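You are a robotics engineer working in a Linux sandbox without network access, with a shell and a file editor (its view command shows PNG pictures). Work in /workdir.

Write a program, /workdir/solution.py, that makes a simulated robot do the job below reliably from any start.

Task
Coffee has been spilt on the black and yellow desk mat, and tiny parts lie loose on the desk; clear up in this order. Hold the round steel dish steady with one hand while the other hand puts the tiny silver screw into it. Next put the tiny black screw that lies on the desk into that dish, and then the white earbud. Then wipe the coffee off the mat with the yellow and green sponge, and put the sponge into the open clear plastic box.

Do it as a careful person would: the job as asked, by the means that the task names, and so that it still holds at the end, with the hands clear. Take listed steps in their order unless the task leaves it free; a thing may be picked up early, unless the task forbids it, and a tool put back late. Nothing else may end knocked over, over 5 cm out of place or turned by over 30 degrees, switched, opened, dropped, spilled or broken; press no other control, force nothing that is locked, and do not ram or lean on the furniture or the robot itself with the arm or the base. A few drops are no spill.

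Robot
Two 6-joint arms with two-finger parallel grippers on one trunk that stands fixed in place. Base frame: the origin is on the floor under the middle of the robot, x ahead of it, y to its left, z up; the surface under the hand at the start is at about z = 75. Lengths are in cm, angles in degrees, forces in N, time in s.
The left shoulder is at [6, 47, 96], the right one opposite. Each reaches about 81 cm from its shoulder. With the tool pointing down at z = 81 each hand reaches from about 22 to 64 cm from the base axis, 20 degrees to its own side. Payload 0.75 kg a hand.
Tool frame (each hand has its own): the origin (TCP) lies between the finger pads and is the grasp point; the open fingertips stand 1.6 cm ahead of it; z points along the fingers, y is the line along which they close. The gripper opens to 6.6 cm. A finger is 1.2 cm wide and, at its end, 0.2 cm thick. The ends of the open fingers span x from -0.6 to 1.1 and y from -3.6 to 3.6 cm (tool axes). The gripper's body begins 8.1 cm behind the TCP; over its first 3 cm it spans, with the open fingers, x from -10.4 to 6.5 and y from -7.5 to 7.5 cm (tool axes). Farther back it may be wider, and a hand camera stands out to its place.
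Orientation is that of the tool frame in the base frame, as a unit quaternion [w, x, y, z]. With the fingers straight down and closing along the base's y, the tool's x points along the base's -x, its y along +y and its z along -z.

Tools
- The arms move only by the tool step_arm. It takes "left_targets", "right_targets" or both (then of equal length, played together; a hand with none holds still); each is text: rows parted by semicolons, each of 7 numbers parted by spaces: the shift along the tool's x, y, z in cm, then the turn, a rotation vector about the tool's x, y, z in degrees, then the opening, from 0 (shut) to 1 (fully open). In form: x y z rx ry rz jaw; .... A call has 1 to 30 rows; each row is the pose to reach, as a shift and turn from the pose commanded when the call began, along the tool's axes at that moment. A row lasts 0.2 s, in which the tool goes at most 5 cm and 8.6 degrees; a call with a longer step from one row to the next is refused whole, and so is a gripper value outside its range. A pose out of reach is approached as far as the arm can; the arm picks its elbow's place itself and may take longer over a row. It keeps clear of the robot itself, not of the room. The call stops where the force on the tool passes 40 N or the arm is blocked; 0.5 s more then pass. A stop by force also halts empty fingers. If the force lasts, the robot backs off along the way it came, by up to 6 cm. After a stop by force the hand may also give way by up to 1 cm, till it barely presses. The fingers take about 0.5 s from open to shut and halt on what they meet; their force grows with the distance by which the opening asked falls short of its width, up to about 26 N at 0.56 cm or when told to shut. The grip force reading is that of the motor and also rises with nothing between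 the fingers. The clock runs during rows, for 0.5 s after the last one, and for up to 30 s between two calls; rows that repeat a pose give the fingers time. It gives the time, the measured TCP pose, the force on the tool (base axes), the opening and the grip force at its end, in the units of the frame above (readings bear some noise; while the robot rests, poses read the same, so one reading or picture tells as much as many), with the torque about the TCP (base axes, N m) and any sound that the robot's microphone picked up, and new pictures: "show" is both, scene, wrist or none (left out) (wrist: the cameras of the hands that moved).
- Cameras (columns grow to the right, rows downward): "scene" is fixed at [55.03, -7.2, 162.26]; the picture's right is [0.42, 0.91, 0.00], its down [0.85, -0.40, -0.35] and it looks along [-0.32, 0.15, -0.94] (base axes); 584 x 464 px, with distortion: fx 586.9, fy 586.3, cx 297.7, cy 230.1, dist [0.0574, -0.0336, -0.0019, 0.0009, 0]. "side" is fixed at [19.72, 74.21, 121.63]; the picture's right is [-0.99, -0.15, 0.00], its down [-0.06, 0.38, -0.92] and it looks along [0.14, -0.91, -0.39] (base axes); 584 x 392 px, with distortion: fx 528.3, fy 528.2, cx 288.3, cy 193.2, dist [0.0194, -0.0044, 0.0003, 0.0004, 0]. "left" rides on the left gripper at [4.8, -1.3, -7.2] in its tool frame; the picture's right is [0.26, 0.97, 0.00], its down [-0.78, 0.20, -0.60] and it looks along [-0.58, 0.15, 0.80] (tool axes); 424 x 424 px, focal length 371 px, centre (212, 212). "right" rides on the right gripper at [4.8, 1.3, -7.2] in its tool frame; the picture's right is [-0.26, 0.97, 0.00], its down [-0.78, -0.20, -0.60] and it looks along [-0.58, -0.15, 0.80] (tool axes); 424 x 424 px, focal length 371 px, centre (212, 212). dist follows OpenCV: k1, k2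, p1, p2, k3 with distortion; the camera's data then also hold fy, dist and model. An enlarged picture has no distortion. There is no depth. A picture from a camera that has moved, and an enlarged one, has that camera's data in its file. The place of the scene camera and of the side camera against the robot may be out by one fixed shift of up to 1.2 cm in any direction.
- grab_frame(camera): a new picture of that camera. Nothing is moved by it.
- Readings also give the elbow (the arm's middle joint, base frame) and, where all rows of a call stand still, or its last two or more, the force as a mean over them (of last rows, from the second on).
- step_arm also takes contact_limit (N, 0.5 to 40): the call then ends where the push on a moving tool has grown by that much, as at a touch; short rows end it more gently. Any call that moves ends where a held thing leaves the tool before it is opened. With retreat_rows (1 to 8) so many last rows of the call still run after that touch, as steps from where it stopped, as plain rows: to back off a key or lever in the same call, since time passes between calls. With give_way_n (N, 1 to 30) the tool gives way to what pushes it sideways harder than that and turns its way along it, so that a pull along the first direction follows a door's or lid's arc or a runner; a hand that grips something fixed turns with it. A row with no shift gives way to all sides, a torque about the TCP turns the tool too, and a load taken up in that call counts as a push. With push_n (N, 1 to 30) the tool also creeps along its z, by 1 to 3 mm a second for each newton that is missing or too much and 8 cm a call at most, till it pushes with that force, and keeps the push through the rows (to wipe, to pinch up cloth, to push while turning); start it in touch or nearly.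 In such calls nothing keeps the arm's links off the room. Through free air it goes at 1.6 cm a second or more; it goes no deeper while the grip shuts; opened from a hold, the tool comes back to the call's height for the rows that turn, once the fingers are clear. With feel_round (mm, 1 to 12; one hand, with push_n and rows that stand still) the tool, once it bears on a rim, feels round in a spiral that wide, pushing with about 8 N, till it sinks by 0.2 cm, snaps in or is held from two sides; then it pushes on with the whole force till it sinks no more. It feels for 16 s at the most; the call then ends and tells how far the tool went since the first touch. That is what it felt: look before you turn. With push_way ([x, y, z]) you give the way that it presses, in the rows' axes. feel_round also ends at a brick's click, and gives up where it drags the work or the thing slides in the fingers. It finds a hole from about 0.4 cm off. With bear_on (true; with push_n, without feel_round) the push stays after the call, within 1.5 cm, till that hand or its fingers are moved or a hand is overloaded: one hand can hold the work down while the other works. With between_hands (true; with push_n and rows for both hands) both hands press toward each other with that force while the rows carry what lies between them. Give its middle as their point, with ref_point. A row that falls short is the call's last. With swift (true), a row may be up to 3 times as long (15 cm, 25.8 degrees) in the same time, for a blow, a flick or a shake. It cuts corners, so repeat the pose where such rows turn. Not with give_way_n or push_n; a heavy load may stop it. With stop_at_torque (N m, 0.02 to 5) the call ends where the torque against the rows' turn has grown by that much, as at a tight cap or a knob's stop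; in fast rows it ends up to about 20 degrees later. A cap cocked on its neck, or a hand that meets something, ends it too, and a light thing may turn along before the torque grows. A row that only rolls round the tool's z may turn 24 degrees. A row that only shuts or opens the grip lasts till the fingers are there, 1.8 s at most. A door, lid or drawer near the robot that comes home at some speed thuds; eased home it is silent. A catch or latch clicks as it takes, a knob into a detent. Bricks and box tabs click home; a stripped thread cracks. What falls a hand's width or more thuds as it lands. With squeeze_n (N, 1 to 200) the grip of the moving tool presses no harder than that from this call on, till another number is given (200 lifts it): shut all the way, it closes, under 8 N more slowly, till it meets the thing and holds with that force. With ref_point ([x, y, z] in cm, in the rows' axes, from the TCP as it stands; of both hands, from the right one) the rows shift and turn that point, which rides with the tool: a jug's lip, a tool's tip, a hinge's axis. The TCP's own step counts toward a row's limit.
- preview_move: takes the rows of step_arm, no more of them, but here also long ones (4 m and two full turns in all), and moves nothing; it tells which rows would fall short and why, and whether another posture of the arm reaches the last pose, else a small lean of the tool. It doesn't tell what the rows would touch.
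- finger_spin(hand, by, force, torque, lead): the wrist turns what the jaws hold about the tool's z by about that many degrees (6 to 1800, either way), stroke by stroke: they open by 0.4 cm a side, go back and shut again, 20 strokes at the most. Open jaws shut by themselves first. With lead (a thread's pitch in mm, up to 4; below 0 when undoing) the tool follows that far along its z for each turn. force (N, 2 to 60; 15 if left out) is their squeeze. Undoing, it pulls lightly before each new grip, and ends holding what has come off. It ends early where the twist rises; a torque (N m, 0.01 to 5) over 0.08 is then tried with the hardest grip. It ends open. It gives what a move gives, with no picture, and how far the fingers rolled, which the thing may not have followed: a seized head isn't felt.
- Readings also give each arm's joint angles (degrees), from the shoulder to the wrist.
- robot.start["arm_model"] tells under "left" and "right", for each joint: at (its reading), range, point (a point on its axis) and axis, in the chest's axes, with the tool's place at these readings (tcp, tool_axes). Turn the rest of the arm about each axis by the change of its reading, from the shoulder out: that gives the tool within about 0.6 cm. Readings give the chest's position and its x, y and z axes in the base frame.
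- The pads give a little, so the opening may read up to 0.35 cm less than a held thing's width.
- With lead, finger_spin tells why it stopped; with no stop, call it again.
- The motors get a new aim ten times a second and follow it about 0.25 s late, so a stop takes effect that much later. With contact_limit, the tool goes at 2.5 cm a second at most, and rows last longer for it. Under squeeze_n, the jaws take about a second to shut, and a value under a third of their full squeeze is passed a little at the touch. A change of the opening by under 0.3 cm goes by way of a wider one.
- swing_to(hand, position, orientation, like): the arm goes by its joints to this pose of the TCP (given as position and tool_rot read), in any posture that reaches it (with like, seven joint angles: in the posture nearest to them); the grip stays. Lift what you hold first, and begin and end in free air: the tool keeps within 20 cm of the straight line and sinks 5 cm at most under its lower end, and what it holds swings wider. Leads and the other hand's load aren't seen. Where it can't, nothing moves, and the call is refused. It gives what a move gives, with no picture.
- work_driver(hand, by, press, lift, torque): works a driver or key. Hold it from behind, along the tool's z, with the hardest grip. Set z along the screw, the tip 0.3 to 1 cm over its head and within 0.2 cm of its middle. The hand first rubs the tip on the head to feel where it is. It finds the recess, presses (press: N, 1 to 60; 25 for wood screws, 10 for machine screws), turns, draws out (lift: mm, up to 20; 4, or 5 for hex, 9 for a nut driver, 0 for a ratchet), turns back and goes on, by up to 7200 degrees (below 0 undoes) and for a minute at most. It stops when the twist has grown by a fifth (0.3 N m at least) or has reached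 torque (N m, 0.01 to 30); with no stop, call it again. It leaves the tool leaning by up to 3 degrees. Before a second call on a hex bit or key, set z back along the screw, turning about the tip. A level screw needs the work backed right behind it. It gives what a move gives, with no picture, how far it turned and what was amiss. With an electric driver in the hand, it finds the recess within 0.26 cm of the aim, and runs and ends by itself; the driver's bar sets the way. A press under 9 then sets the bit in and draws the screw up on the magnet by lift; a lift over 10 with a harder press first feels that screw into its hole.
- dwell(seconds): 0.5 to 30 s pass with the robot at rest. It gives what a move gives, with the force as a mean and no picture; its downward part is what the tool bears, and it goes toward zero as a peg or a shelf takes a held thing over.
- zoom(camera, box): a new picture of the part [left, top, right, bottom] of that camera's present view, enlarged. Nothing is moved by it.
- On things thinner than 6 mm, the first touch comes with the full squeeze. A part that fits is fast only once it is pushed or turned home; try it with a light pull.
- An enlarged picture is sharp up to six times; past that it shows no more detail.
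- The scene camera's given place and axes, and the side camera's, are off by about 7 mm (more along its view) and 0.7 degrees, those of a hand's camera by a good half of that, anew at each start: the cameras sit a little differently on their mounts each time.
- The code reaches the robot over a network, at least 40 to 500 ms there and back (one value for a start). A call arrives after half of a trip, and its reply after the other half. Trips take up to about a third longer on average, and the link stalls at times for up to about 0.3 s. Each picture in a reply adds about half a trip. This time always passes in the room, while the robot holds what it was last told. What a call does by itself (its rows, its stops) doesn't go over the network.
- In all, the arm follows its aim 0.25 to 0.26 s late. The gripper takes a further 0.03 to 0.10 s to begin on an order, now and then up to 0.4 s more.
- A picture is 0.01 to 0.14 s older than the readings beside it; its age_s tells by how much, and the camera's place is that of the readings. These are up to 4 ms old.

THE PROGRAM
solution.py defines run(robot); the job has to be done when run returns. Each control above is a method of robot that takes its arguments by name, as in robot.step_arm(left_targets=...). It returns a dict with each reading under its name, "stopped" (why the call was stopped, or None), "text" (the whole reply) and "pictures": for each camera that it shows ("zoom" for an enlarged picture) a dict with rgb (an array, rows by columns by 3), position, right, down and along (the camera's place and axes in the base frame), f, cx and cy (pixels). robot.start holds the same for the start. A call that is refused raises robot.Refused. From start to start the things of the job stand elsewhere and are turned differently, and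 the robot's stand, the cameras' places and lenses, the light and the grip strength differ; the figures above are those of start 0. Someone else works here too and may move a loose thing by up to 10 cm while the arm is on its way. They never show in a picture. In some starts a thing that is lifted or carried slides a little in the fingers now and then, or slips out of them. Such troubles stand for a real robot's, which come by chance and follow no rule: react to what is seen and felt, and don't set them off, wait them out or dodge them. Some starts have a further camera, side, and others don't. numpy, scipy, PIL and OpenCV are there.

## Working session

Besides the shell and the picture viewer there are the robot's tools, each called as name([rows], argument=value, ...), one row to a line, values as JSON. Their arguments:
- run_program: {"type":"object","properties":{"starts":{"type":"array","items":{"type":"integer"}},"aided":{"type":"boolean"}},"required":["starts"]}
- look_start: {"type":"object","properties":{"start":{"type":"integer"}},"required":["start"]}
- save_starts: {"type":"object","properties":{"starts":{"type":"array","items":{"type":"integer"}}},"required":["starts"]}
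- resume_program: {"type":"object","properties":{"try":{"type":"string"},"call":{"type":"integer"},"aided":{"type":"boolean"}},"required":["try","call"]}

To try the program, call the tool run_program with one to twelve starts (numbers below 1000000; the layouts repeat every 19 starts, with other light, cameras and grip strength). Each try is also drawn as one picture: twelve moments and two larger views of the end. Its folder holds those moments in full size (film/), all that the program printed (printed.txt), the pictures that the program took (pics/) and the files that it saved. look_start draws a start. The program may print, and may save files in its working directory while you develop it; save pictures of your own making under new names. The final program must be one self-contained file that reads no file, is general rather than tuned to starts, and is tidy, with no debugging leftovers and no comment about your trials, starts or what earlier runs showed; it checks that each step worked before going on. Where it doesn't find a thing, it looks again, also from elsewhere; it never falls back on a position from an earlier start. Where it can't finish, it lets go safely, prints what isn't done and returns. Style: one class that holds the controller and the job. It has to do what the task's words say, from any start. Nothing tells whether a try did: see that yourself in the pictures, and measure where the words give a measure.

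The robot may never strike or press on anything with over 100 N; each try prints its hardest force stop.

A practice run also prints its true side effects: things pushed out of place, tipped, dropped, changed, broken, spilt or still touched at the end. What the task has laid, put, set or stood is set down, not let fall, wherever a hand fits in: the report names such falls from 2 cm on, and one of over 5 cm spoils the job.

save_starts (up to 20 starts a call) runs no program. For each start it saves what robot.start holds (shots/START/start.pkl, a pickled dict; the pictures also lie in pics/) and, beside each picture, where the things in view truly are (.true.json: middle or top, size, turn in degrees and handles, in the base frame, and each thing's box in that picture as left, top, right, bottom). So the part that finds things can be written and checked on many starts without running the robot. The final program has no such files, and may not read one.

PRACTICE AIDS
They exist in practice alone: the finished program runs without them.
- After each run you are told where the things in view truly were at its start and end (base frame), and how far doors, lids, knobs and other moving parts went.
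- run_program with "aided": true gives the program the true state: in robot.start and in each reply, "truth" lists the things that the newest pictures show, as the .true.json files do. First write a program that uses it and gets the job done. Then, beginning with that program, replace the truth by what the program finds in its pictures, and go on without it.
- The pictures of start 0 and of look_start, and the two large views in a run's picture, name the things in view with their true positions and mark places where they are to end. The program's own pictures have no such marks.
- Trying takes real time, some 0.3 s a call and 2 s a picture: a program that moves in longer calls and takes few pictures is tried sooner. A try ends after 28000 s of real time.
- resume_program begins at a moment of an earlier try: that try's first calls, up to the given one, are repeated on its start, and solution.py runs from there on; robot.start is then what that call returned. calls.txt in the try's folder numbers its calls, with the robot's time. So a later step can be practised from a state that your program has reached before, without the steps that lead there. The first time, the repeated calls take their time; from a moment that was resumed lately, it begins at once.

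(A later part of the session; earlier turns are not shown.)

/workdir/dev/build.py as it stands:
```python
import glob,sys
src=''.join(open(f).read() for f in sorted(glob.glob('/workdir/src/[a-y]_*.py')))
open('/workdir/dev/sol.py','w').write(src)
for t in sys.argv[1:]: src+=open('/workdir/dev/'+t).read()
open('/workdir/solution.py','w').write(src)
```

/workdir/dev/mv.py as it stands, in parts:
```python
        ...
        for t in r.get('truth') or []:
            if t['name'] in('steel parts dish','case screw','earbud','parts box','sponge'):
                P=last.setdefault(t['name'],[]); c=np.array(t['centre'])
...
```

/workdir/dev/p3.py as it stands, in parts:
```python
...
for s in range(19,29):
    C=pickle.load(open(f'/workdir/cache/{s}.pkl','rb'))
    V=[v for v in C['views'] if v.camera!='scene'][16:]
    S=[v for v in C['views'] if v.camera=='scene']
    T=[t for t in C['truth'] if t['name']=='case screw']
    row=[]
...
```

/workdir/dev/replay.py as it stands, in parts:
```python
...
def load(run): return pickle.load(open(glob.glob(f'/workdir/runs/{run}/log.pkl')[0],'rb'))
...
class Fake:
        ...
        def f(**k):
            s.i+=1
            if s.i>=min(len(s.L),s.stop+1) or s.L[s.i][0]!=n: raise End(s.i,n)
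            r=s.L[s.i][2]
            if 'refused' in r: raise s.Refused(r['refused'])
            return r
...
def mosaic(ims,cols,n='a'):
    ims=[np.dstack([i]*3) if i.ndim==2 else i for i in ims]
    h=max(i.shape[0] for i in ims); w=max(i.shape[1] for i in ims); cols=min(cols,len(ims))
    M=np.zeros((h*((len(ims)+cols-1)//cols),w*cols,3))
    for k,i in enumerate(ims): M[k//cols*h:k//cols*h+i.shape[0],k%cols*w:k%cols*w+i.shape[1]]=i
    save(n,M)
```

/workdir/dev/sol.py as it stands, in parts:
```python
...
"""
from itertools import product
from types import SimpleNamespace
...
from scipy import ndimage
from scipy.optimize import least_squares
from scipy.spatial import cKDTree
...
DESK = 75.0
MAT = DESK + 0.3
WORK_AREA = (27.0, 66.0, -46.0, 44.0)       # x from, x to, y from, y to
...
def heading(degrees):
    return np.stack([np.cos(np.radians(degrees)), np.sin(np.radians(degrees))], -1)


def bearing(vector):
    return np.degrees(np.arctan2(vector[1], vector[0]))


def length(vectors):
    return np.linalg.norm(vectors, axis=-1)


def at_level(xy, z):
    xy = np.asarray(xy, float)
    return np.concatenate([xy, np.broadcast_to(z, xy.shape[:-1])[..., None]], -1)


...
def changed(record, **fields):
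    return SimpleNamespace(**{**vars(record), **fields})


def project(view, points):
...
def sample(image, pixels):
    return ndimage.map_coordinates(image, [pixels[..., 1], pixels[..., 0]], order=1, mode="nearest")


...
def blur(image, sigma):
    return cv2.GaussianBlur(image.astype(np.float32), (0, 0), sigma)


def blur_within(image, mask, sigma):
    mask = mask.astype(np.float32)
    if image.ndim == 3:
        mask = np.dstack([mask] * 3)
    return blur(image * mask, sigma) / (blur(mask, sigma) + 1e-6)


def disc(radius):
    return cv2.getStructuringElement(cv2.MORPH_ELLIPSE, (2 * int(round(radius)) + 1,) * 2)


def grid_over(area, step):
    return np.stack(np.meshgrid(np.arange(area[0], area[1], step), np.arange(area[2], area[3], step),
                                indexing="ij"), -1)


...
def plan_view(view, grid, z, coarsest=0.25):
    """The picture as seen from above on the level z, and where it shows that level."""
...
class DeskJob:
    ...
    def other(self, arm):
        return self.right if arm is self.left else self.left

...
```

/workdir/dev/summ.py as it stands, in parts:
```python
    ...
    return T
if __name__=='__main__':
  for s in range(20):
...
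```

View /workdir/view/a.png

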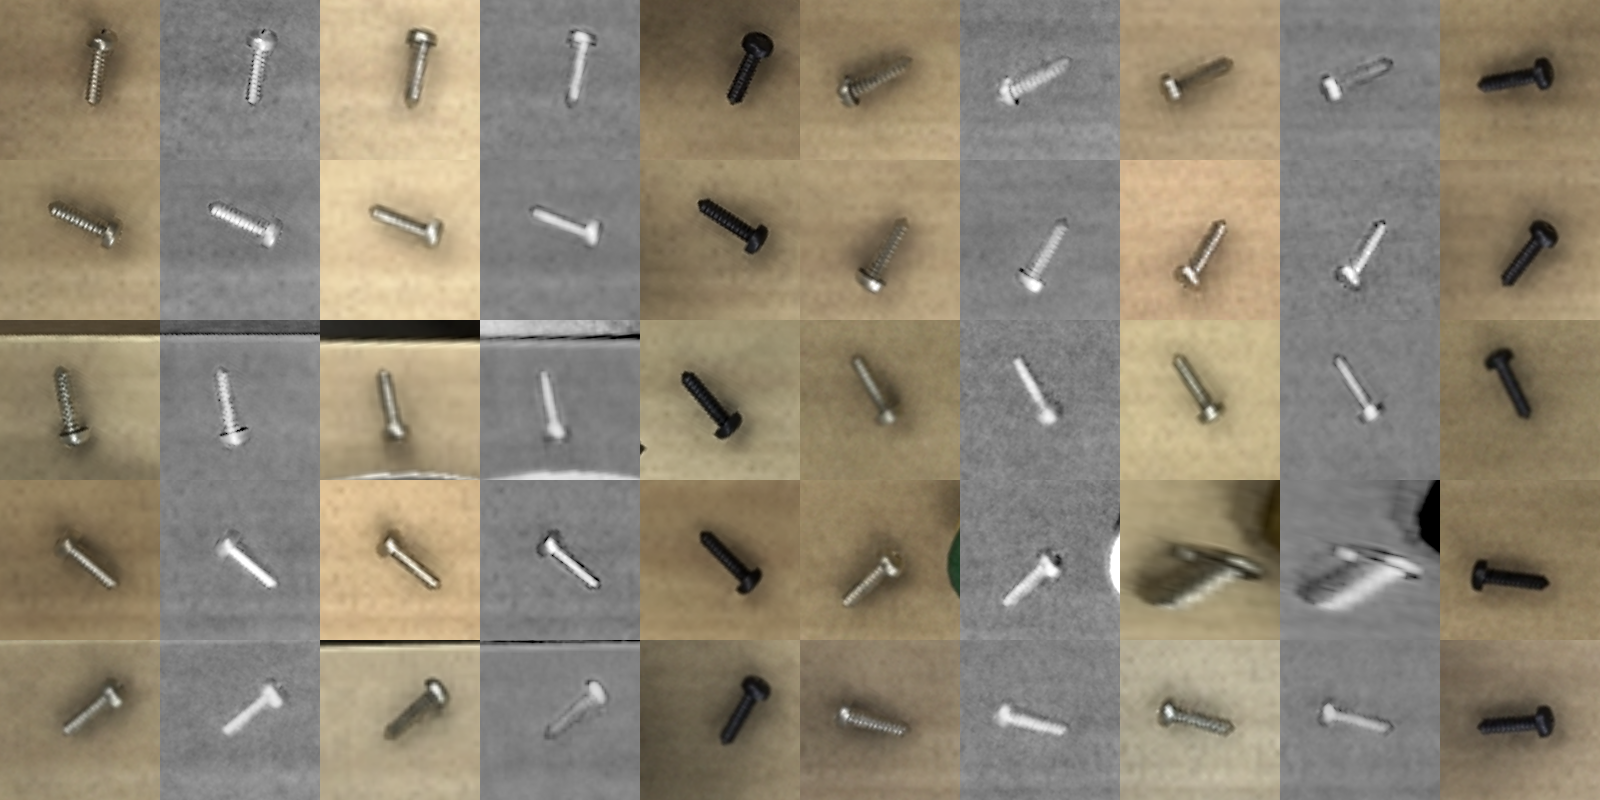

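```bash
cd /workdir; cat > src/d_find.py <<'E'


# ---------------------------------------------------------------- finding things

def tones(image):
    """Logarithms of the brightness, of red over green and of blue over green."""
    red, green, blue = np.moveaxis(np.log(image.astype(np.float32) + 5), -1, 0)
    return np.stack([green, red - green, blue - green], -1)


def wood_hue(views):
    """The commonest warm hue in one camera's pictures: that of the bare desk."""
    grid = grid_over(WORK_AREA, 0.5)
    colours = np.concatenate([image[seen] for image, seen in (plan_view(view, grid, DESK) for view in views)])
    hues = tones(colours[(colours[:, 1] > 90) & (colours.max(1) < 250)])[:, 1:]
    counts, reds, blues = np.histogram2d(*hues.T, bins=60, range=[(-0.15, 0.45), (-0.7, -0.1)])
    red, blue = np.unravel_index(np.argmax(blur(counts, 2)), counts.shape)
    return np.array([reds[red], blues[blue]]) + 0.005


def plan_tones(view, grid, z, coarsest=0.25):
    """Brightness, redness and blueness of a plan view, each against that of the bare desk."""
    light, red, blue = np.moveaxis(tones(view.rgb[::4, ::4]) - [0, *view.wood], -1, 0)
    bare = is_wood(light - 5, red, blue)
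    level = np.median(light[bare]) if bare.sum() > 100 else 5.0
    image, seen = plan_view(view, grid, z, coarsest)
    return *np.moveaxis(tones(image) - np.float32([level, *view.wood]), -1, 0), seen


def is_wood(light, red, blue):
    return (light > -0.9) & (abs(red) < 0.08) & (blue < 0.09) & (blue > -0.2)


def is_green(light, red, blue):
    return (light > -1.9) & (red < -0.4) & (blue < 0.15)


def is_coffee(light, red, blue):
    return red > 0.3


def is_white(light, red, blue):
    return (light > -0.6) & (blue - red > 0.18) & (red > -0.3) & (blue < 0.55)


def share_of(views, grid, z, test):
    """Which share of the views finds each place of the plan to pass the test, and where any view looks."""
    passed, count = np.zeros((2, *grid.shape[:2]), np.float32)
    for view in views:
        *colour, seen = plan_tones(view, grid, z)
        passed += seen & test(*colour)
        count += seen
    return passed / np.maximum(count, 1), count > 0


def around(place, radius):
    return place[0] - radius, place[0] + radius, place[1] - radius, place[1] + radius


def blobs(mask, grid, least, most):
    """The places in each connected part of the mask whose area (square cm) lies in this range."""
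    step = grid[1, 0, 0] - grid[0, 0, 0]
    _, labels, stats, _ = cv2.connectedComponentsWithStats(mask.astype(np.uint8))
    return [grid[labels == n] for n, area in enumerate(stats[:, 4] * step ** 2) if n and least < area < most]


def off_background(field, width):
    levels = np.clip(128 + 60 * field, 0, 255).astype(np.uint8)
    return field - blur(cv2.medianBlur(levels, int(width) | 1) - 127.5, 3) / 60


def sighting(place, yaw, score, **more):
    return SimpleNamespace(place=np.array(place, float), yaw=float(yaw), score=float(score), **more)


def agreed(sightings):
    """The best sighting of the place on which the sightings agree most."""
    def support(one):
        return one.score + sum(other.score for other in sightings if length(other.place - one.place) < 0.8)
    return max(sightings, key=support, default=None)


@lru_cache
def screw_shape(yaw, step):
    """Plan of a screw whose head lies toward this yaw."""
    grid = grid_over((-1.08, 1.09, -1.08, 1.09), step)
    along, across = grid @ heading(yaw), abs(grid @ heading(yaw + 90))
    return blur((abs(along) < 0.78) & (across < np.where(along > 0.45, 0.3, 0.15)), 0.045 / step)


def screws_in(view, area, in_dish=False):
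    """Screws in a view. On wood they stand out by being grey, on steel by their shading."""
    z = (DISH_FLOOR if in_dish else DESK) + 0.25

    def oddness(grid):
        light, red, blue, seen = plan_tones(view, grid, z, 0.11)
        width = 1.6 / (grid[1, 0, 0] - grid[0, 0, 0])
        shade = off_background(light, width)
        odd = np.minimum(abs(shade), 0.6) * 0.7 if in_dish else off_background(blue - red, width) + 0.1 * abs(shade)
        plain = abs(shade) < 0.25 if in_dish else is_wood(light, red, blue)
        return np.clip(odd, 0, 0.3).astype(np.float32) * seen, shade, plain & seen

    grid, found = grid_over(area, 0.08), []
    for blob in blobs(blur(oddness(grid)[0], 1.2) > 0.08, grid, 0.2, 2.0):
        patch = grid_over(around(blob.mean(0), 1.7), 0.03)
        odd, shade, plain = oddness(patch)
        if plain.mean() < 0.6:
            continue
        fits = [(cv2.minMaxLoc(cv2.matchTemplate(odd, screw_shape(yaw, 0.03), cv2.TM_CCOEFF_NORMED))[1::2], yaw)
                for yaw in range(0, 360, 6)]
        (score, (j, i)), yaw = max(fits)
        shape = screw_shape(yaw, 0.03)
        window = np.s_[i:i + len(shape), j:j + len(shape)]
        if score > 0.62:
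            found.append(sighting(patch[window].mean((0, 1)), yaw, score,
                                  shade=float(np.quantile(shade[window][shape > 0.7], 0.7))))
    return found


def find_screw(views, area, black):
    return agreed([screw for view in views for screw in screws_in(view, area) if (screw.shade < -0.85) == black])


def find_earbud(views, area):
    """A white ball, alone on the wood."""
    grid, found = grid_over(area, 0.1), []
    for view in views:
        light, red, blue, seen = plan_tones(view, grid, DESK + EARBUD_RADIUS)
        white = cv2.morphologyEx((seen & is_white(light, red, blue)).astype(np.uint8), cv2.MORPH_OPEN, disc(4))
        for blob in blobs(white, grid, 2.0, 8.0):
            ray = at_level(blob.mean(0), DESK + EARBUD_RADIUS) - view.place
            steepness = -ray[2] / length(ray)
            short, long = 2 * np.sqrt(np.linalg.eigvalsh(np.cov(blob.T)))
            misfit = abs(short - EARBUD_RADIUS) + abs(long * steepness - EARBUD_RADIUS)
            ring = abs(length(grid - blob.mean(0)) - long - 0.6) < 0.3
            if misfit < 0.45 and seen[ring].mean() > 0.8 and is_wood(light, red, blue)[ring].mean() > 0.5:
                found.append(sighting(blob.mean(0), 0, steepness * (1 - misfit)))
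    return agreed(found)


def outline(size, corner, yaw=0.0, spacing=0.25):
    """Points round a rectangle with round corners, and the outward directions there."""
    points, normals = [], []
    middles = (np.array(size) / 2 - corner) * [(1, 1), (-1, 1), (-1, -1), (1, -1)]
    for quarter, (middle, following) in enumerate(zip(middles, np.roll(middles, -1, 0))):
        arc = heading(90 * (quarter + np.arange(0, 1, spacing / (corner * np.pi / 2))))
        side = np.linspace(middle, following, int(length(following - middle) / spacing), endpoint=False)
        outward = np.tile(heading(90 * (quarter + 1)), (len(side), 1))
        points += [middle + corner * arc, side + corner * outward]
        normals += [arc, outward]
    axes = np.array([heading(yaw), heading(yaw + 90)])
    return np.vstack(points) @ axes, np.vstack(normals) @ axes


def fit_outline(field, grid, shape, order):
    """Best place and yaw of an outline in a field of edges, given as complex directions raised to the order."""
    step = grid[1, 0, 0] - grid[0, 0, 0]
    half = int(length(shape.size) / 2 / step) + 2

    def misfit(guess):
        points, normals = outline(shape.size, shape.corner, guess[2])
        edges = sample(field, ((points + guess[:2] - grid[0, 0]) / step)[:, ::-1])
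        return -np.mean((edges * (normals @ [1, -1j]) ** order).real)

    guesses = []
    for yaw in range(0, 180, 4) if shape.size[0] > shape.size[1] else [0]:
        points, normals = outline(shape.size, shape.corner, yaw)
        kernel = np.zeros((2 * half + 1,) * 2, np.complex64)
        np.add.at(kernel, tuple(np.round(points / step + half).astype(int).T), (normals @ [1, 1j]) ** order)
        fit = sum(cv2.filter2D(part(field).astype(np.float32), -1, part(kernel).copy(), borderType=cv2.BORDER_CONSTANT)
                  for part in (np.real, np.imag))
        _, best, _, (j, i) = cv2.minMaxLoc(fit)
        guesses.append((best, *grid[i, j], yaw))
    guess = np.array(max(guesses)[1:])
    best = minimize(misfit, guess, method="Nelder-Mead",
                    options=dict(initial_simplex=[guess, *(guess + np.diag([0.15, 0.15, 2]))], xatol=0.02, fatol=1))
    return sighting(best.x[:2], best.x[2], -best.fun)


def slopes(field):
    down, right = np.gradient(blur(field, 0.8))
    return down + 1j * right


def find_rim(views, area, shape):
    """The rim of the dish or of the box: the edges that all views put at the same place at its height."""
    grid = grid_over(area, 0.12)
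    total, count = 0, 0
    for view in views:
        light, red, blue, seen = plan_tones(view, grid, shape.top)
        seen = cv2.erode(seen.astype(np.uint8), disc(2))
        edges = slopes(light) ** 2 + (2 * slopes(blue - red)) ** 2
        total = total + seen * edges / (abs(edges) + shape.faint ** 2)
        count = count + seen
    found = fit_outline(total / np.maximum(count, 1), grid, shape, 2)
    return found


def find_sponge(views, area):
    grid = grid_over(area, 0.12)
    green, seen = share_of(views, grid, SPONGE.top, is_green)
    edges = -slopes(blur_within(green > 0.5, seen, 1.0)) * cv2.erode(seen.astype(np.uint8), disc(2))
    found = fit_outline(edges / 0.3, grid, SPONGE, 1)
    return found


def find_coffee(views, area):
    """Places on the mat that are wet with coffee."""
    grid = grid_over(area, 0.1)
    brown, seen = share_of(views, grid, MAT, is_coffee)
    return blobs(brown > 0.4, grid, 0.1, 100)
E
python3 - <<'E'
s=open('/workdir/src/a_head.py').read()
s=s.replace("from itertools","from functools import lru_cache\nfrom itertools").replace("import least_squares","import least_squares, minimize")
s=s.replace("\nDOWN =","""DISH = SimpleNamespace(size=(14.5, 14.5), corner=7.25, top=DESK + 4.15, faint=0.06)
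DISH_FLOOR = DESK + 1.3
BOX = SimpleNamespace(size=(16.0, 8.8), corner=2.3, top=DESK + 6.0, faint=0.03)
SPONGE = SimpleNamespace(size=(9.5, 6.5), corner=0.8, top=DESK + 3.1)
EARBUD_RADIUS = 1.1

DOWN =""")
open('/workdir/src/a_head.py','w').write(s)
E
cd dev; python3 build.py; cat > p4.py <<'E'
from replay import *
from sol import *
import time
def getC(s):
    C=pickle.load(open(f'/workdir/cache/{s}.pkl','rb'))
    S=[v for v in C['views'] if v.camera=='scene']; H=[v for v in C['views'] if v.camera!='scene']
    W={c:wood_hue([v for v in S+H[:16] if v.camera==c]) for c in('scene','left','right')}
    for v in C['views']: v.wood=W[v.camera]
    T={}
    for v in [None]+C['views']:
        TT=C['truth'] if v is None else v.truth or []
        sc=[t for t in TT if t['name']=='case screw']
        if len(sc)==2: T.setdefault('silver',sc[0]); T.setdefault('black',sc[1])
        for t in TT: T.setdefault(t['name'],t)
    c=np.array(T['sponge']['corners'])[:,:2]; T['sponge']['yaw']=bearing(max([c[1]-c[0],c[2]-c[1]],key=length))
    return S,H[:16],H[16:],T,W
def rep(f,t,m=180):
    if f is None: return '%22s'%'-'
    d=f.place-t['centre'][:2]
    return '%5.2f %5.2f %3.0f %4.2f%s'%(*d,(f.yaw-t['yaw']+m/2)%m-m/2,f.score,' %4.1f'%f.shade if hasattr(f,'shade') else '')
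if __name__=='__main__':
  for s in range(19,29):
    S,H,V,T,W=getC(s); print(s,*W.values())
    for n,vs in(('S',S),('H',H)):
        t0=time.time()
        print(' ',n,rep(find_screw(vs,WORK_AREA,False),T['silver'],360),'|',rep(find_screw(vs,WORK_AREA,True),T['black'],360),'|',rep(find_earbud(vs,WORK_AREA),T['earbud'],1),'|',
          rep(find_rim(vs,WORK_AREA,DISH),T['steel parts dish'],1),'|',rep(find_rim(vs,WORK_AREA,BOX),T['parts box']),'|',rep(find_sponge(vs,WORK_AREA),T['sponge']),'%.0fs'%(time.time()-t0))
E
python3 p4.py
```

```text
19 [ 0.11 -0.21] [ 0.13 -0.24] [ 0.12 -0.22]
  S 14.36  0.90 -56 0.81  0.2 | -0.17  0.51 -179 0.81 -1.3 |  0.07  0.78   0 0.78 |  0.22  0.43   0 0.75 | -0.25  0.53   1 0.92 | -0.27  0.39   1 0.79 3s
  H 13.52 -4.34 160 0.80 -0.8 | -0.18  0.50 175 0.85 -1.1 |  0.29  0.59   0 0.56 | -0.47  0.25  -0 0.68 | -0.37  0.56   0 0.73 | -0.27  0.42   0 0.74 7s
20 [ 0.13 -0.23] [ 0.12 -0.23] [ 0.14 -0.25]
  S                      - | -0.02 -0.11 -180 0.77 -1.1 |  0.03 -0.06   0 0.84 | -0.09 -0.33  -0 0.76 | -0.09 -0.14   0 0.82 | -0.08 -0.09  -0 0.83 3s
  H -0.02 -0.08 179 0.91  0.3 |                      - |  0.24 -0.09   0 0.81 | -0.25  0.16   0 0.68 | -0.13 -0.12   0 0.55 | -0.14 -0.13  -0 0.68 6s
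21 [ 0.11 -0.22] [ 0.11 -0.23] [ 0.14 -0.25]
  S -0.34  0.07 -174 0.84 -0.1 | -0.25  0.18 -178 0.83 -1.0 | -0.34  0.24   0 0.77 | -0.36 -0.08   0 0.76 | -0.28  0.14   0 0.91 | -0.31  0.15  -0 0.80 3s
  H -0.33  0.19 -180 0.90 -0.1 | -0.23  0.24 -178 0.84 -0.9 | -0.25  0.23   0 0.89 | -0.65  0.19  -0 0.69 | -0.32  0.21  -1 0.64 | -0.32  0.19   0 0.78 6s
22 [ 0.15 -0.23] [ 0.12 -0.22] [ 0.15 -0.26]
  S  0.17  0.18 174 0.76 -0.0 |  0.38  0.10 -178 0.78 -1.5 |  0.29  0.17   0 0.83 |  0.63  0.15   0 0.77 |  0.36  0.20  -0 0.90 |  0.32  0.12   0 0.83 3s
  H  0.20  0.16 168 0.91  0.1 |                      - |  0.41  0.23   0 0.78 | -0.02  0.13   0 0.70 |  0.32  0.20   0 0.69 |  0.30  0.12  -0 0.70 8s
23 [ 0.1  -0.21] [ 0.07 -0.2 ] [ 0.12 -0.24]
  S 22.99 22.03 -95 0.83  0.2 |  0.01 -0.30 179 0.82 -1.1 |  0.26 -0.25   0 0.77 |  0.34 -0.18  -0 0.73 |  0.08 -0.28   0 0.92 |  0.09 -0.26  -0 0.78 4s
  H  0.14 -0.22 175 0.84 -0.1 |  0.13 -0.23 -175 0.89 -1.2 |  0.30 -0.08   0 0.66 | -0.27 -0.13   0 0.68 | -0.02 -0.21  -0 0.69 |  0.05 -0.24  -0 0.73 8s
24 [ 0.1  -0.27] [ 0.11 -0.25] [ 0.14 -0.27]
  S -4.15 -25.23 173 0.69 -0.0 | -0.25 -0.06 -180 0.81 -1.0 | -0.29  0.05   0 0.91 | -0.38 -0.19   0 0.75 | -0.32 -0.10  -1 0.90 | -0.26 -0.08  -0 0.77 5s
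  H -0.17 -0.11 179 0.88 -0.1 | -0.36 -0.19 -174 0.90 -0.9 | -0.27  0.23   0 0.87 | -0.36  0.03   0 0.73 | -0.38 -0.11  -0 0.72 | -0.24 -0.15  -1 0.57 8s
25 [ 0.15 -0.28] [ 0.14 -0.27] [ 0.14 -0.27]
  S 17.77  4.80 -137 0.73  0.1 |  0.01  0.07 -178 0.74 -1.3 |  0.43  0.25   0 0.84 |  0.08  0.06  -0 0.79 | -0.12  0.29   0 0.88 | -0.09  0.15   0 0.80 5s
  H  0.03  0.23 -173 0.88  0.1 |  0.12  0.13 -178 0.84 -1.2 |  0.49  0.26   0 0.81 |  0.03  0.32  -0 0.74 | -0.14  0.27   0 0.70 | -0.04  0.09  -0 0.70 9s
26 [ 0.08 -0.22] [ 0.13 -0.25] [ 0.13 -0.25]
  S  0.56 -0.02 165 0.82  0.1 |  0.38 -0.34  -3 0.87 -1.0 |                      - |  0.38 -0.40   0 0.73 |  0.17 -0.60   2 0.54 | -2.38 -5.56   0 0.33 4s
  H  0.42 -0.31 -177 0.87  0.0 |  0.36 -0.09 177 0.81 -1.0 |  0.25 -0.25   0 0.83 | -0.12 -0.18   0 0.71 |  0.30 -0.20  -1 0.72 |  0.43 -0.19  -1 0.74 8s
27 [ 0.08 -0.19] [ 0.09 -0.2 ] [ 0.11 -0.21]
  S 13.40 10.52 141 0.82  0.3 | -0.18  0.52 -179 0.88 -1.2 |  0.08  0.58   0 0.83 |  0.21  0.54  -0 0.77 | -0.29  0.55   1 0.93 | -0.30  0.34   0 0.80 4s
  H 11.84  2.70 -159 0.90 -0.7 | -0.01  0.50 -179 0.81 -0.9 |  0.20  0.58   0 0.86 | -0.10  0.40   0 0.71 | -0.43  0.60   1 0.74 | -0.39  0.25   0 0.75 8s
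28 [ 0.05 -0.15] [ 0.1  -0.16] [ 0.08 -0.17]
  S 27.03  7.57 -176 0.79 -0.7 |  0.06 -0.07 179 0.93 -1.1 | -0.06 -0.09   0 0.77 | -0.07 -0.20  -0 0.78 | -0.01 -0.10  -1 0.86 |  0.07 -0.04  -0 0.81 5s
  H -0.04 -0.26 178 0.92 -0.1 |  0.09 -0.00 173 0.81 -1.0 | -0.07  0.30   0 0.56 | -0.09 -0.03   0 0.71 | -0.02 -0.16  -0 0.72 | -0.04 -0.09   0 0.56 8s
```

```bash
cd /workdir/dev; cat > p5.py <<'E'
from p4 import *
ims=[]
for s in (19,22,26):
    S,H,V,T,W=getC(s); c=np.array(T['steel parts dish']['centre'][:2])
    c=c+find_sponge(H,WORK_AREA).place-T['sponge']['centre'][:2]
    g=grid_over(around(c,8.5),.04)
    for z in (78.8,79.15):
        tot=0;cnt=0
        for v in S+H+V:
            l,r,b,seen=plan_tones(v,g,z); seen=cv2.erode(seen.astype(np.uint8),disc(3))
            e=slopes(l)**2; tot=tot+seen*abs(e)/(abs(e)+.05**2); cnt=cnt+seen
        E=tot/np.maximum(cnt,1)
        R=np.arange(6,8.5,.02); A=np.arange(0,360,.5); P=c+R[:,None,None]*heading(A)[None]
        im=np.dstack([sample(E,((P-g[0,0])/.04)[...,::-1])*300]*3); im[::25,::6]=(255,0,0); ims.append(im)
mosaic(ims,2)
E
python3 p5.py
```

```text
(no output)
```

View /workdir/view/a.png

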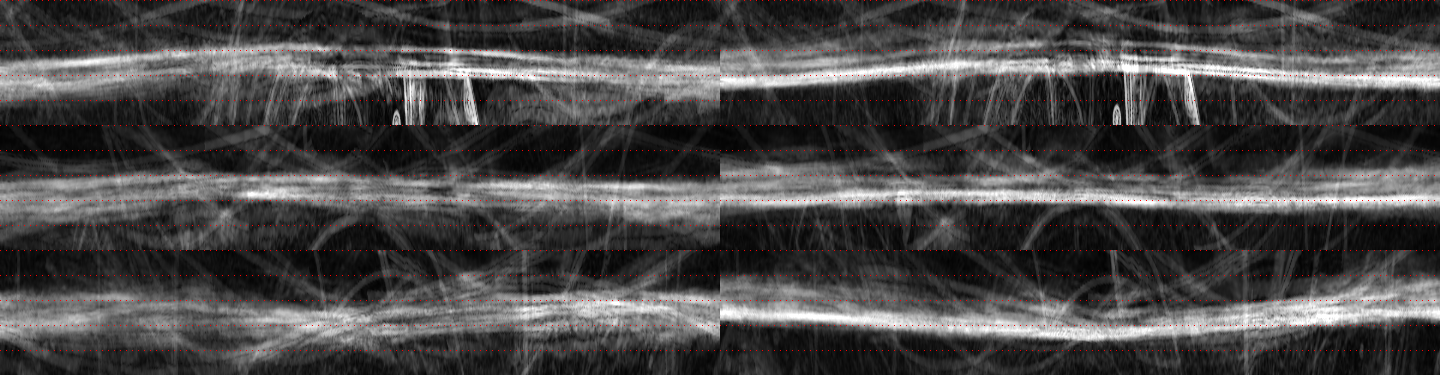

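```bash
cd /workdir; python3 - <<'E'
s=open('/workdir/src/a_head.py').read()
a=s.index("DISH = "); b=s.index("EARBUD_RADIUS")
s=s[:a]+"""DISH = SimpleNamespace(size=(14.94, 14.94), corner=7.47, top=DESK + 4.1, taper=1.6, faint=0.1)
BOX = SimpleNamespace(size=(16.0, 8.8), corner=2.3, top=DESK + 6.0, taper=0.8, faint=0.03)
SPONGE = SimpleNamespace(size=(9.5, 6.5), corner=0.8, top=DESK + 3.1, taper=0.0)
DISH_FLOOR = DESK + 1.3
"""+s[b:]
open('/workdir/src/a_head.py','w').write(s)
s=open('/workdir/src/d_find.py').read()
s=s.replace("np.quantile(shade[window][shape > 0.7], 0.7)","np.median(shade[window][shape > 0.7])")
s=s.replace("return sighting(best.x[:2], best.x[2], -best.fun)","return sighting(best.x[:2], best.x[2], -best.fun, shape=shape)")
s=s.replace('''def slopes(''','''def without(view, things):
    """The view with these large things masked."""
    clear = view.clear.copy()
    for thing in things:
        points, normals = outline(thing.shape.size, thing.shape.corner, thing.yaw, 0.7)
        points = points + thing.place
        hull = np.vstack([at_level(points + 0.2 * normals, thing.shape.top),
                          at_level(points - thing.shape.taper * normals, DESK)])
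        hull = hull[(hull - view.place) @ view.axes[:, 2] > 1]
        if len(hull) > 2:
            cv2.fillConvexPoly(clear, cv2.convexHull(project(view, hull).astype(np.int32)), 0)
    return changed(view, clear=clear)


def slopes(''')
open('/workdir/src/d_find.py','w').write(s)
E
cd dev; python3 build.py; cat > p6.py <<'E'
from p4 import *
for s in range(19,29):
    S,H,V,T,W=getC(s)
    big=[find_rim(S+H,WORK_AREA,DISH),find_rim(S+H,WORK_AREA,BOX),find_sponge(S+H,WORK_AREA)]
    print(s,rep(big[0],T['steel parts dish'],1),'S',rep(find_rim(S,WORK_AREA,DISH),T['steel parts dish'],1),'|',rep(big[1],T['parts box']),'|',rep(big[2],T['sponge']))
    A=[(v,x) for v in S+H+V for x in screws_in(without(v,big),WORK_AREA)]
    for k in('silver','black'):
        B=[x for v,x in A if length(x.place-T[k]['centre'][:2])<1]
        print('   ',k,len(B),'sd',np.std([x.place for x in B],0),'yawerr',sorted(int(abs((x.yaw-T[k]['yaw'])%360-180)) for x in B)[-3:],'score',np.quantile([x.score for x in B],[0,.5,1]),'shade',np.quantile([x.shade for x in B],[0,1]))
    print('    false',[(v.call,*x.place.round(),round(x.score,2),round(x.shade,1)) for v,x in A if min(length(x.place-T[k]['centre'][:2]) for k in('silver','black'))>1].__repr__().replace('np.float64',''))
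E
python3 p6.py
```

```text
19 -0.14  0.35   0 0.75 S -0.14  0.39   0 0.78 | -0.33  0.56   1 0.76 | -0.26  0.39   1 0.77
    silver 6 sd [0.15 0.05] yawerr [2, 4, 10] score [0.7  0.71 0.82] shade [-0.3  -0.06]
    black 10 sd [0.07 0.05] yawerr [7, 11, 23] score [0.69 0.8  0.89] shade [-1.49 -0.63]
    false [(20, (34.0), (3.0), 0.66, -0.5), (36, (45.0), (-44.0), 0.65, -0.1), (39, (48.0), (-7.0), 0.69, 0.0), (42, (48.0), (-7.0), 0.7, 0.2), (45, (48.0), (-7.0), 0.66, -0.2), (51, (48.0), (-7.0), 0.62, -0.1), (54, (48.0), (-7.0), 0.76, -0.1), (54, (50.0), (-5.0), 0.68, 0.1), (57, (47.0), (-11.0), 0.63, -0.2), (95, (49.0), (-5.0), 0.64, 0.1), (95, (49.0), (-7.0), 0.68, -0.1), (95, (63.0), (7.0), 0.63, -1.7), (95, (65.0), (7.0), 0.77, -1.6)]
20 -0.04 -0.14   0 0.72 S -0.03 -0.17   0 0.79 | -0.12 -0.11   0 0.61 | -0.12 -0.11   0 0.72
    silver 7 sd [0.05 0.11] yawerr [7, 7, 11] score [0.77 0.86 0.91] shade [-0.37  0.2 ]
    black 7 sd [0.07 0.12] yawerr [6, 6, 180] score [0.63 0.84 0.91] shade [-1.63 -0.43]
    false [(37, (39.0), (-24.0), 0.65, 0.1), (37, (38.0), (-26.0), 0.66, -0.1), (40, (37.0), (-26.0), 0.66, 0.0), (46, (38.0), (-26.0), 0.7, -0.1), (49, (38.0), (9.0), 0.69, -0.0), (52, (39.0), (8.0), 0.65, -0.6), (58, (38.0), (-26.0), 0.77, 0.0), (96, (38.0), (-26.0), 0.71, -0.1)]
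21 -0.30  0.08   0 0.73 S -0.27  0.08   0 0.77 | -0.31  0.14  -1 0.67 | -0.31  0.17   0 0.80
    silver 8 sd [0.06 0.06] yawerr [6, 6, 6] score [0.79 0.82 0.9 ] shade [-0.28 -0.05]
    black 8 sd [0.06 0.09] yawerr [4, 4, 176] score [0.7  0.81 0.9 ] shade [-1.33 -0.53]
    false [(4, (37.0), (-14.0), 0.63, -0.1), (4, (38.0), (-15.0), 0.63, -0.0), (8, (65.0), (15.0), 0.75, -1.0), (39, (38.0), (-13.0), 0.62, 0.1), (39, (38.0), (-14.0), 0.71, 0.0), (39, (57.0), (-13.0), 0.64, 0.1), (42, (36.0), (-13.0), 0.68, 0.1), (42, (38.0), (-15.0), 0.71, -0.1), (45, (38.0), (-14.0), 0.64, 0.0), (45, (38.0), (-15.0), 0.72, -0.0), (57, (38.0), (-15.0), 0.67, 0.0), (95, (38.0), (-13.0), 0.65, 0.0), (95, (39.0), (-15.0), 0.65, -0.3)]
22  0.34  0.04  -0 0.73 S  0.35  0.07  -0 0.78 |  0.32  0.20   0 0.73 |  0.29  0.12   0 0.78
    silver 8 sd [0.06 0.04] yawerr [6, 6, 12] score [0.72 0.86 0.91] shade [-0.29 -0.05]
    black 8 sd [0.12 0.09] yawerr [4, 4, 10] score [0.67 0.82 0.91] shade [-1.73 -0.63]
    false [(3, (37.0), (-13.0), 0.63, 0.0), (3, (39.0), (-12.0), 0.63, -0.1), (11, (43.0), (21.0), 0.74, -0.1), (39, (37.0), (-11.0), 0.64, 0.1), (39, (39.0), (-12.0), 0.66, 0.1), (39, (58.0), (-8.0), 0.63, 0.0), (42, (37.0), (-11.0), 0.66, 0.1), (42, (39.0), (-12.0), 0.72, -0.2), (45, (39.0), (-12.0), 0.75, 0.1), (95, (39.0), (-12.0), 0.7, 0.0)]
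23  0.08 -0.26   0 0.75 S  0.10 -0.26  -0 0.76 | -0.02 -0.22  -0 0.72 |  0.07 -0.24  -0 0.73
    silver 7 sd [0.05 0.08] yawerr [1, 5, 167] score [0.79 0.81 0.84] shade [-0.32 -0.01]
    black 8 sd [0.06 0.05] yawerr [5, 5, 179] score [0.69 0.84 0.91] shade [-1.51 -1.07]
    false [(4, (53.0), (-22.0), 0.63, 0.0), (4, (54.0), (-20.0), 0.62, 0.0), (6, (59.0), (-0.0), 0.74, -0.2), (8, (58.0), (15.0), 0.76, -1.1), (14, (63.0), (19.0), 0.75, -1.1), (26, (30.0), (-2.0), 0.63, 0.1), (39, (52.0), (-21.0), 0.7, -0.2), (39, (55.0), (-20.0), 0.63, 0.1), (45, (30.0), (-13.0), 0.63, 0.1), (57, (53.0), (-21.0), 0.71, -0.1), (95, (52.0), (-21.0), 0.65, -0.2), (95, (55.0), (-20.0), 0.63, 0.1)]
24 -0.32 -0.09  -0 0.74 S -0.34 -0.06  -0 0.79 | -0.37 -0.11  -0 0.76 | -0.26 -0.11  -1 0.64
    silver 7 sd [0.07 0.09] yawerr [7, 175, 179] score [0.72 0.82 0.88] shade [-0.35 -0.08]
    black 7 sd [0.07 0.1 ] yawerr [6, 6, 6] score [0.65 0.83 0.9 ] shade [-1.21 -0.6 ]
    false [(6, (63.0), (-12.0), 0.66, -0.0), (7, (33.0), (-14.0), 0.69, -0.0), (10, (33.0), (-14.0), 0.69, -0.0), (28, (30.0), (1.0), 0.68, 0.2), (44, (32.0), (-14.0), 0.68, 0.1), (47, (32.0), (-12.0), 0.68, 0.1), (47, (33.0), (-13.0), 0.73, 0.0), (59, (33.0), (-13.0), 0.66, 0.0), (91, (58.0), (14.0), 0.64, -0.9), (97, (31.0), (-14.0), 0.66, 0.0), (97, (33.0), (-12.0), 0.65, 0.0), (97, (33.0), (-14.0), 0.67, -0.1)]
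25  0.14  0.22  -0 0.80 S  0.14  0.21  -0 0.80 | -0.13  0.28   0 0.73 | -0.07  0.14   0 0.78
    silver 9 sd [0.07 0.12] yawerr [7, 7, 179] score [0.65 0.8  0.88] shade [-0.24  0.01]
    black 7 sd [0.07 0.06] yawerr [4, 4, 176] score [0.73 0.79 0.87] shade [-1.52 -0.81]
    false [(3, (65.0), (15.0), 0.73, -1.0), (9, (30.0), (-31.0), 0.71, -0.2), (9, (38.0), (-21.0), 0.64, -0.2), (9, (39.0), (-19.0), 0.64, 0.0), (16, (30.0), (8.0), 0.65, 0.1), (22, (34.0), (1.0), 0.69, -0.4), (38, (38.0), (-21.0), 0.69, -0.1), (47, (37.0), (-21.0), 0.64, -0.2), (47, (40.0), (-20.0), 0.63, 0.1), (59, (38.0), (-21.0), 0.65, -0.1), (59, (39.0), (-19.0), 0.66, 0.0), (97, (38.0), (-21.0), 0.7, -0.1)]
26  0.23 -0.16  -0 0.74 S  0.29 -0.02   0 0.79 |  0.30 -0.21  -1 0.68 |  0.36 -0.24  -0 0.69
    silver 8 sd [0.05 0.17] yawerr [9, 15, 15] score [0.78 0.82 0.87] shade [-0.25  0.07]
    black 10 sd [0.04 0.12] yawerr [177, 177, 177] score [0.64 0.83 0.89] shade [-1.54 -0.82]
    false [(4, (34.0), (-25.0), 0.75, -0.1), (4, (37.0), (-23.0), 0.65, 0.1), (12, (65.0), (19.0), 0.75, -1.1), (34, (34.0), (-25.0), 0.67, 0.0), (34, (36.0), (-25.0), 0.65, 0.1), (43, (34.0), (-26.0), 0.67, -0.1), (55, (34.0), (-26.0), 0.67, -0.1), (93, (34.0), (-25.0), 0.65, -0.1)]
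27 -0.07  0.49  -0 0.76 S -0.06  0.46  -0 0.78 | -0.41  0.58   1 0.76 | -0.35  0.29   0 0.77
    silver 4 sd [0.02 0.09] yawerr [3, 3, 9] score [0.75 0.85 0.92] shade [-0.45 -0.03]
    black 8 sd [0.05 0.05] yawerr [1, 5, 5] score [0.79 0.87 0.93] shade [-1.58 -0.68]
    false [(4, (39.0), (-20.0), 0.64, 0.0), (4, (40.0), (-18.0), 0.66, 0.0), (26, (30.0), (-1.0), 0.72, 0.2), (39, (39.0), (-17.0), 0.64, 0.1), (39, (40.0), (-18.0), 0.71, 0.0), (45, (41.0), (-19.0), 0.7, 0.1), (57, (41.0), (-19.0), 0.67, 0.0), (57, (41.0), (-18.0), 0.67, 0.1), (95, (41.0), (-17.0), 0.72, 0.0)]
28 -0.03 -0.08  -0 0.77 S -0.03 -0.07  -0 0.80 | -0.02 -0.16  -0 0.74 |  0.08 -0.05  -0 0.77
    silver 8 sd [0.03 0.13] yawerr [4, 4, 4] score [0.77 0.83 0.92] shade [-0.3  -0.04]
    black 8 sd [0.04 0.06] yawerr [7, 7, 7] score [0.8  0.91 0.94] shade [-1.41 -0.87]
    false [(3, (66.0), (14.0), 0.79, -0.8), (4, (61.0), (7.0), 0.78, -0.9), (4, (66.0), (14.0), 0.74, -1.0), (6, (52.0), (-15.0), 0.71, 0.0), (6, (52.0), (-14.0), 0.68, -0.1), (40, (52.0), (-13.0), 0.72, 0.1), (96, (52.0), (-13.0), 0.69, 0.1)]
```

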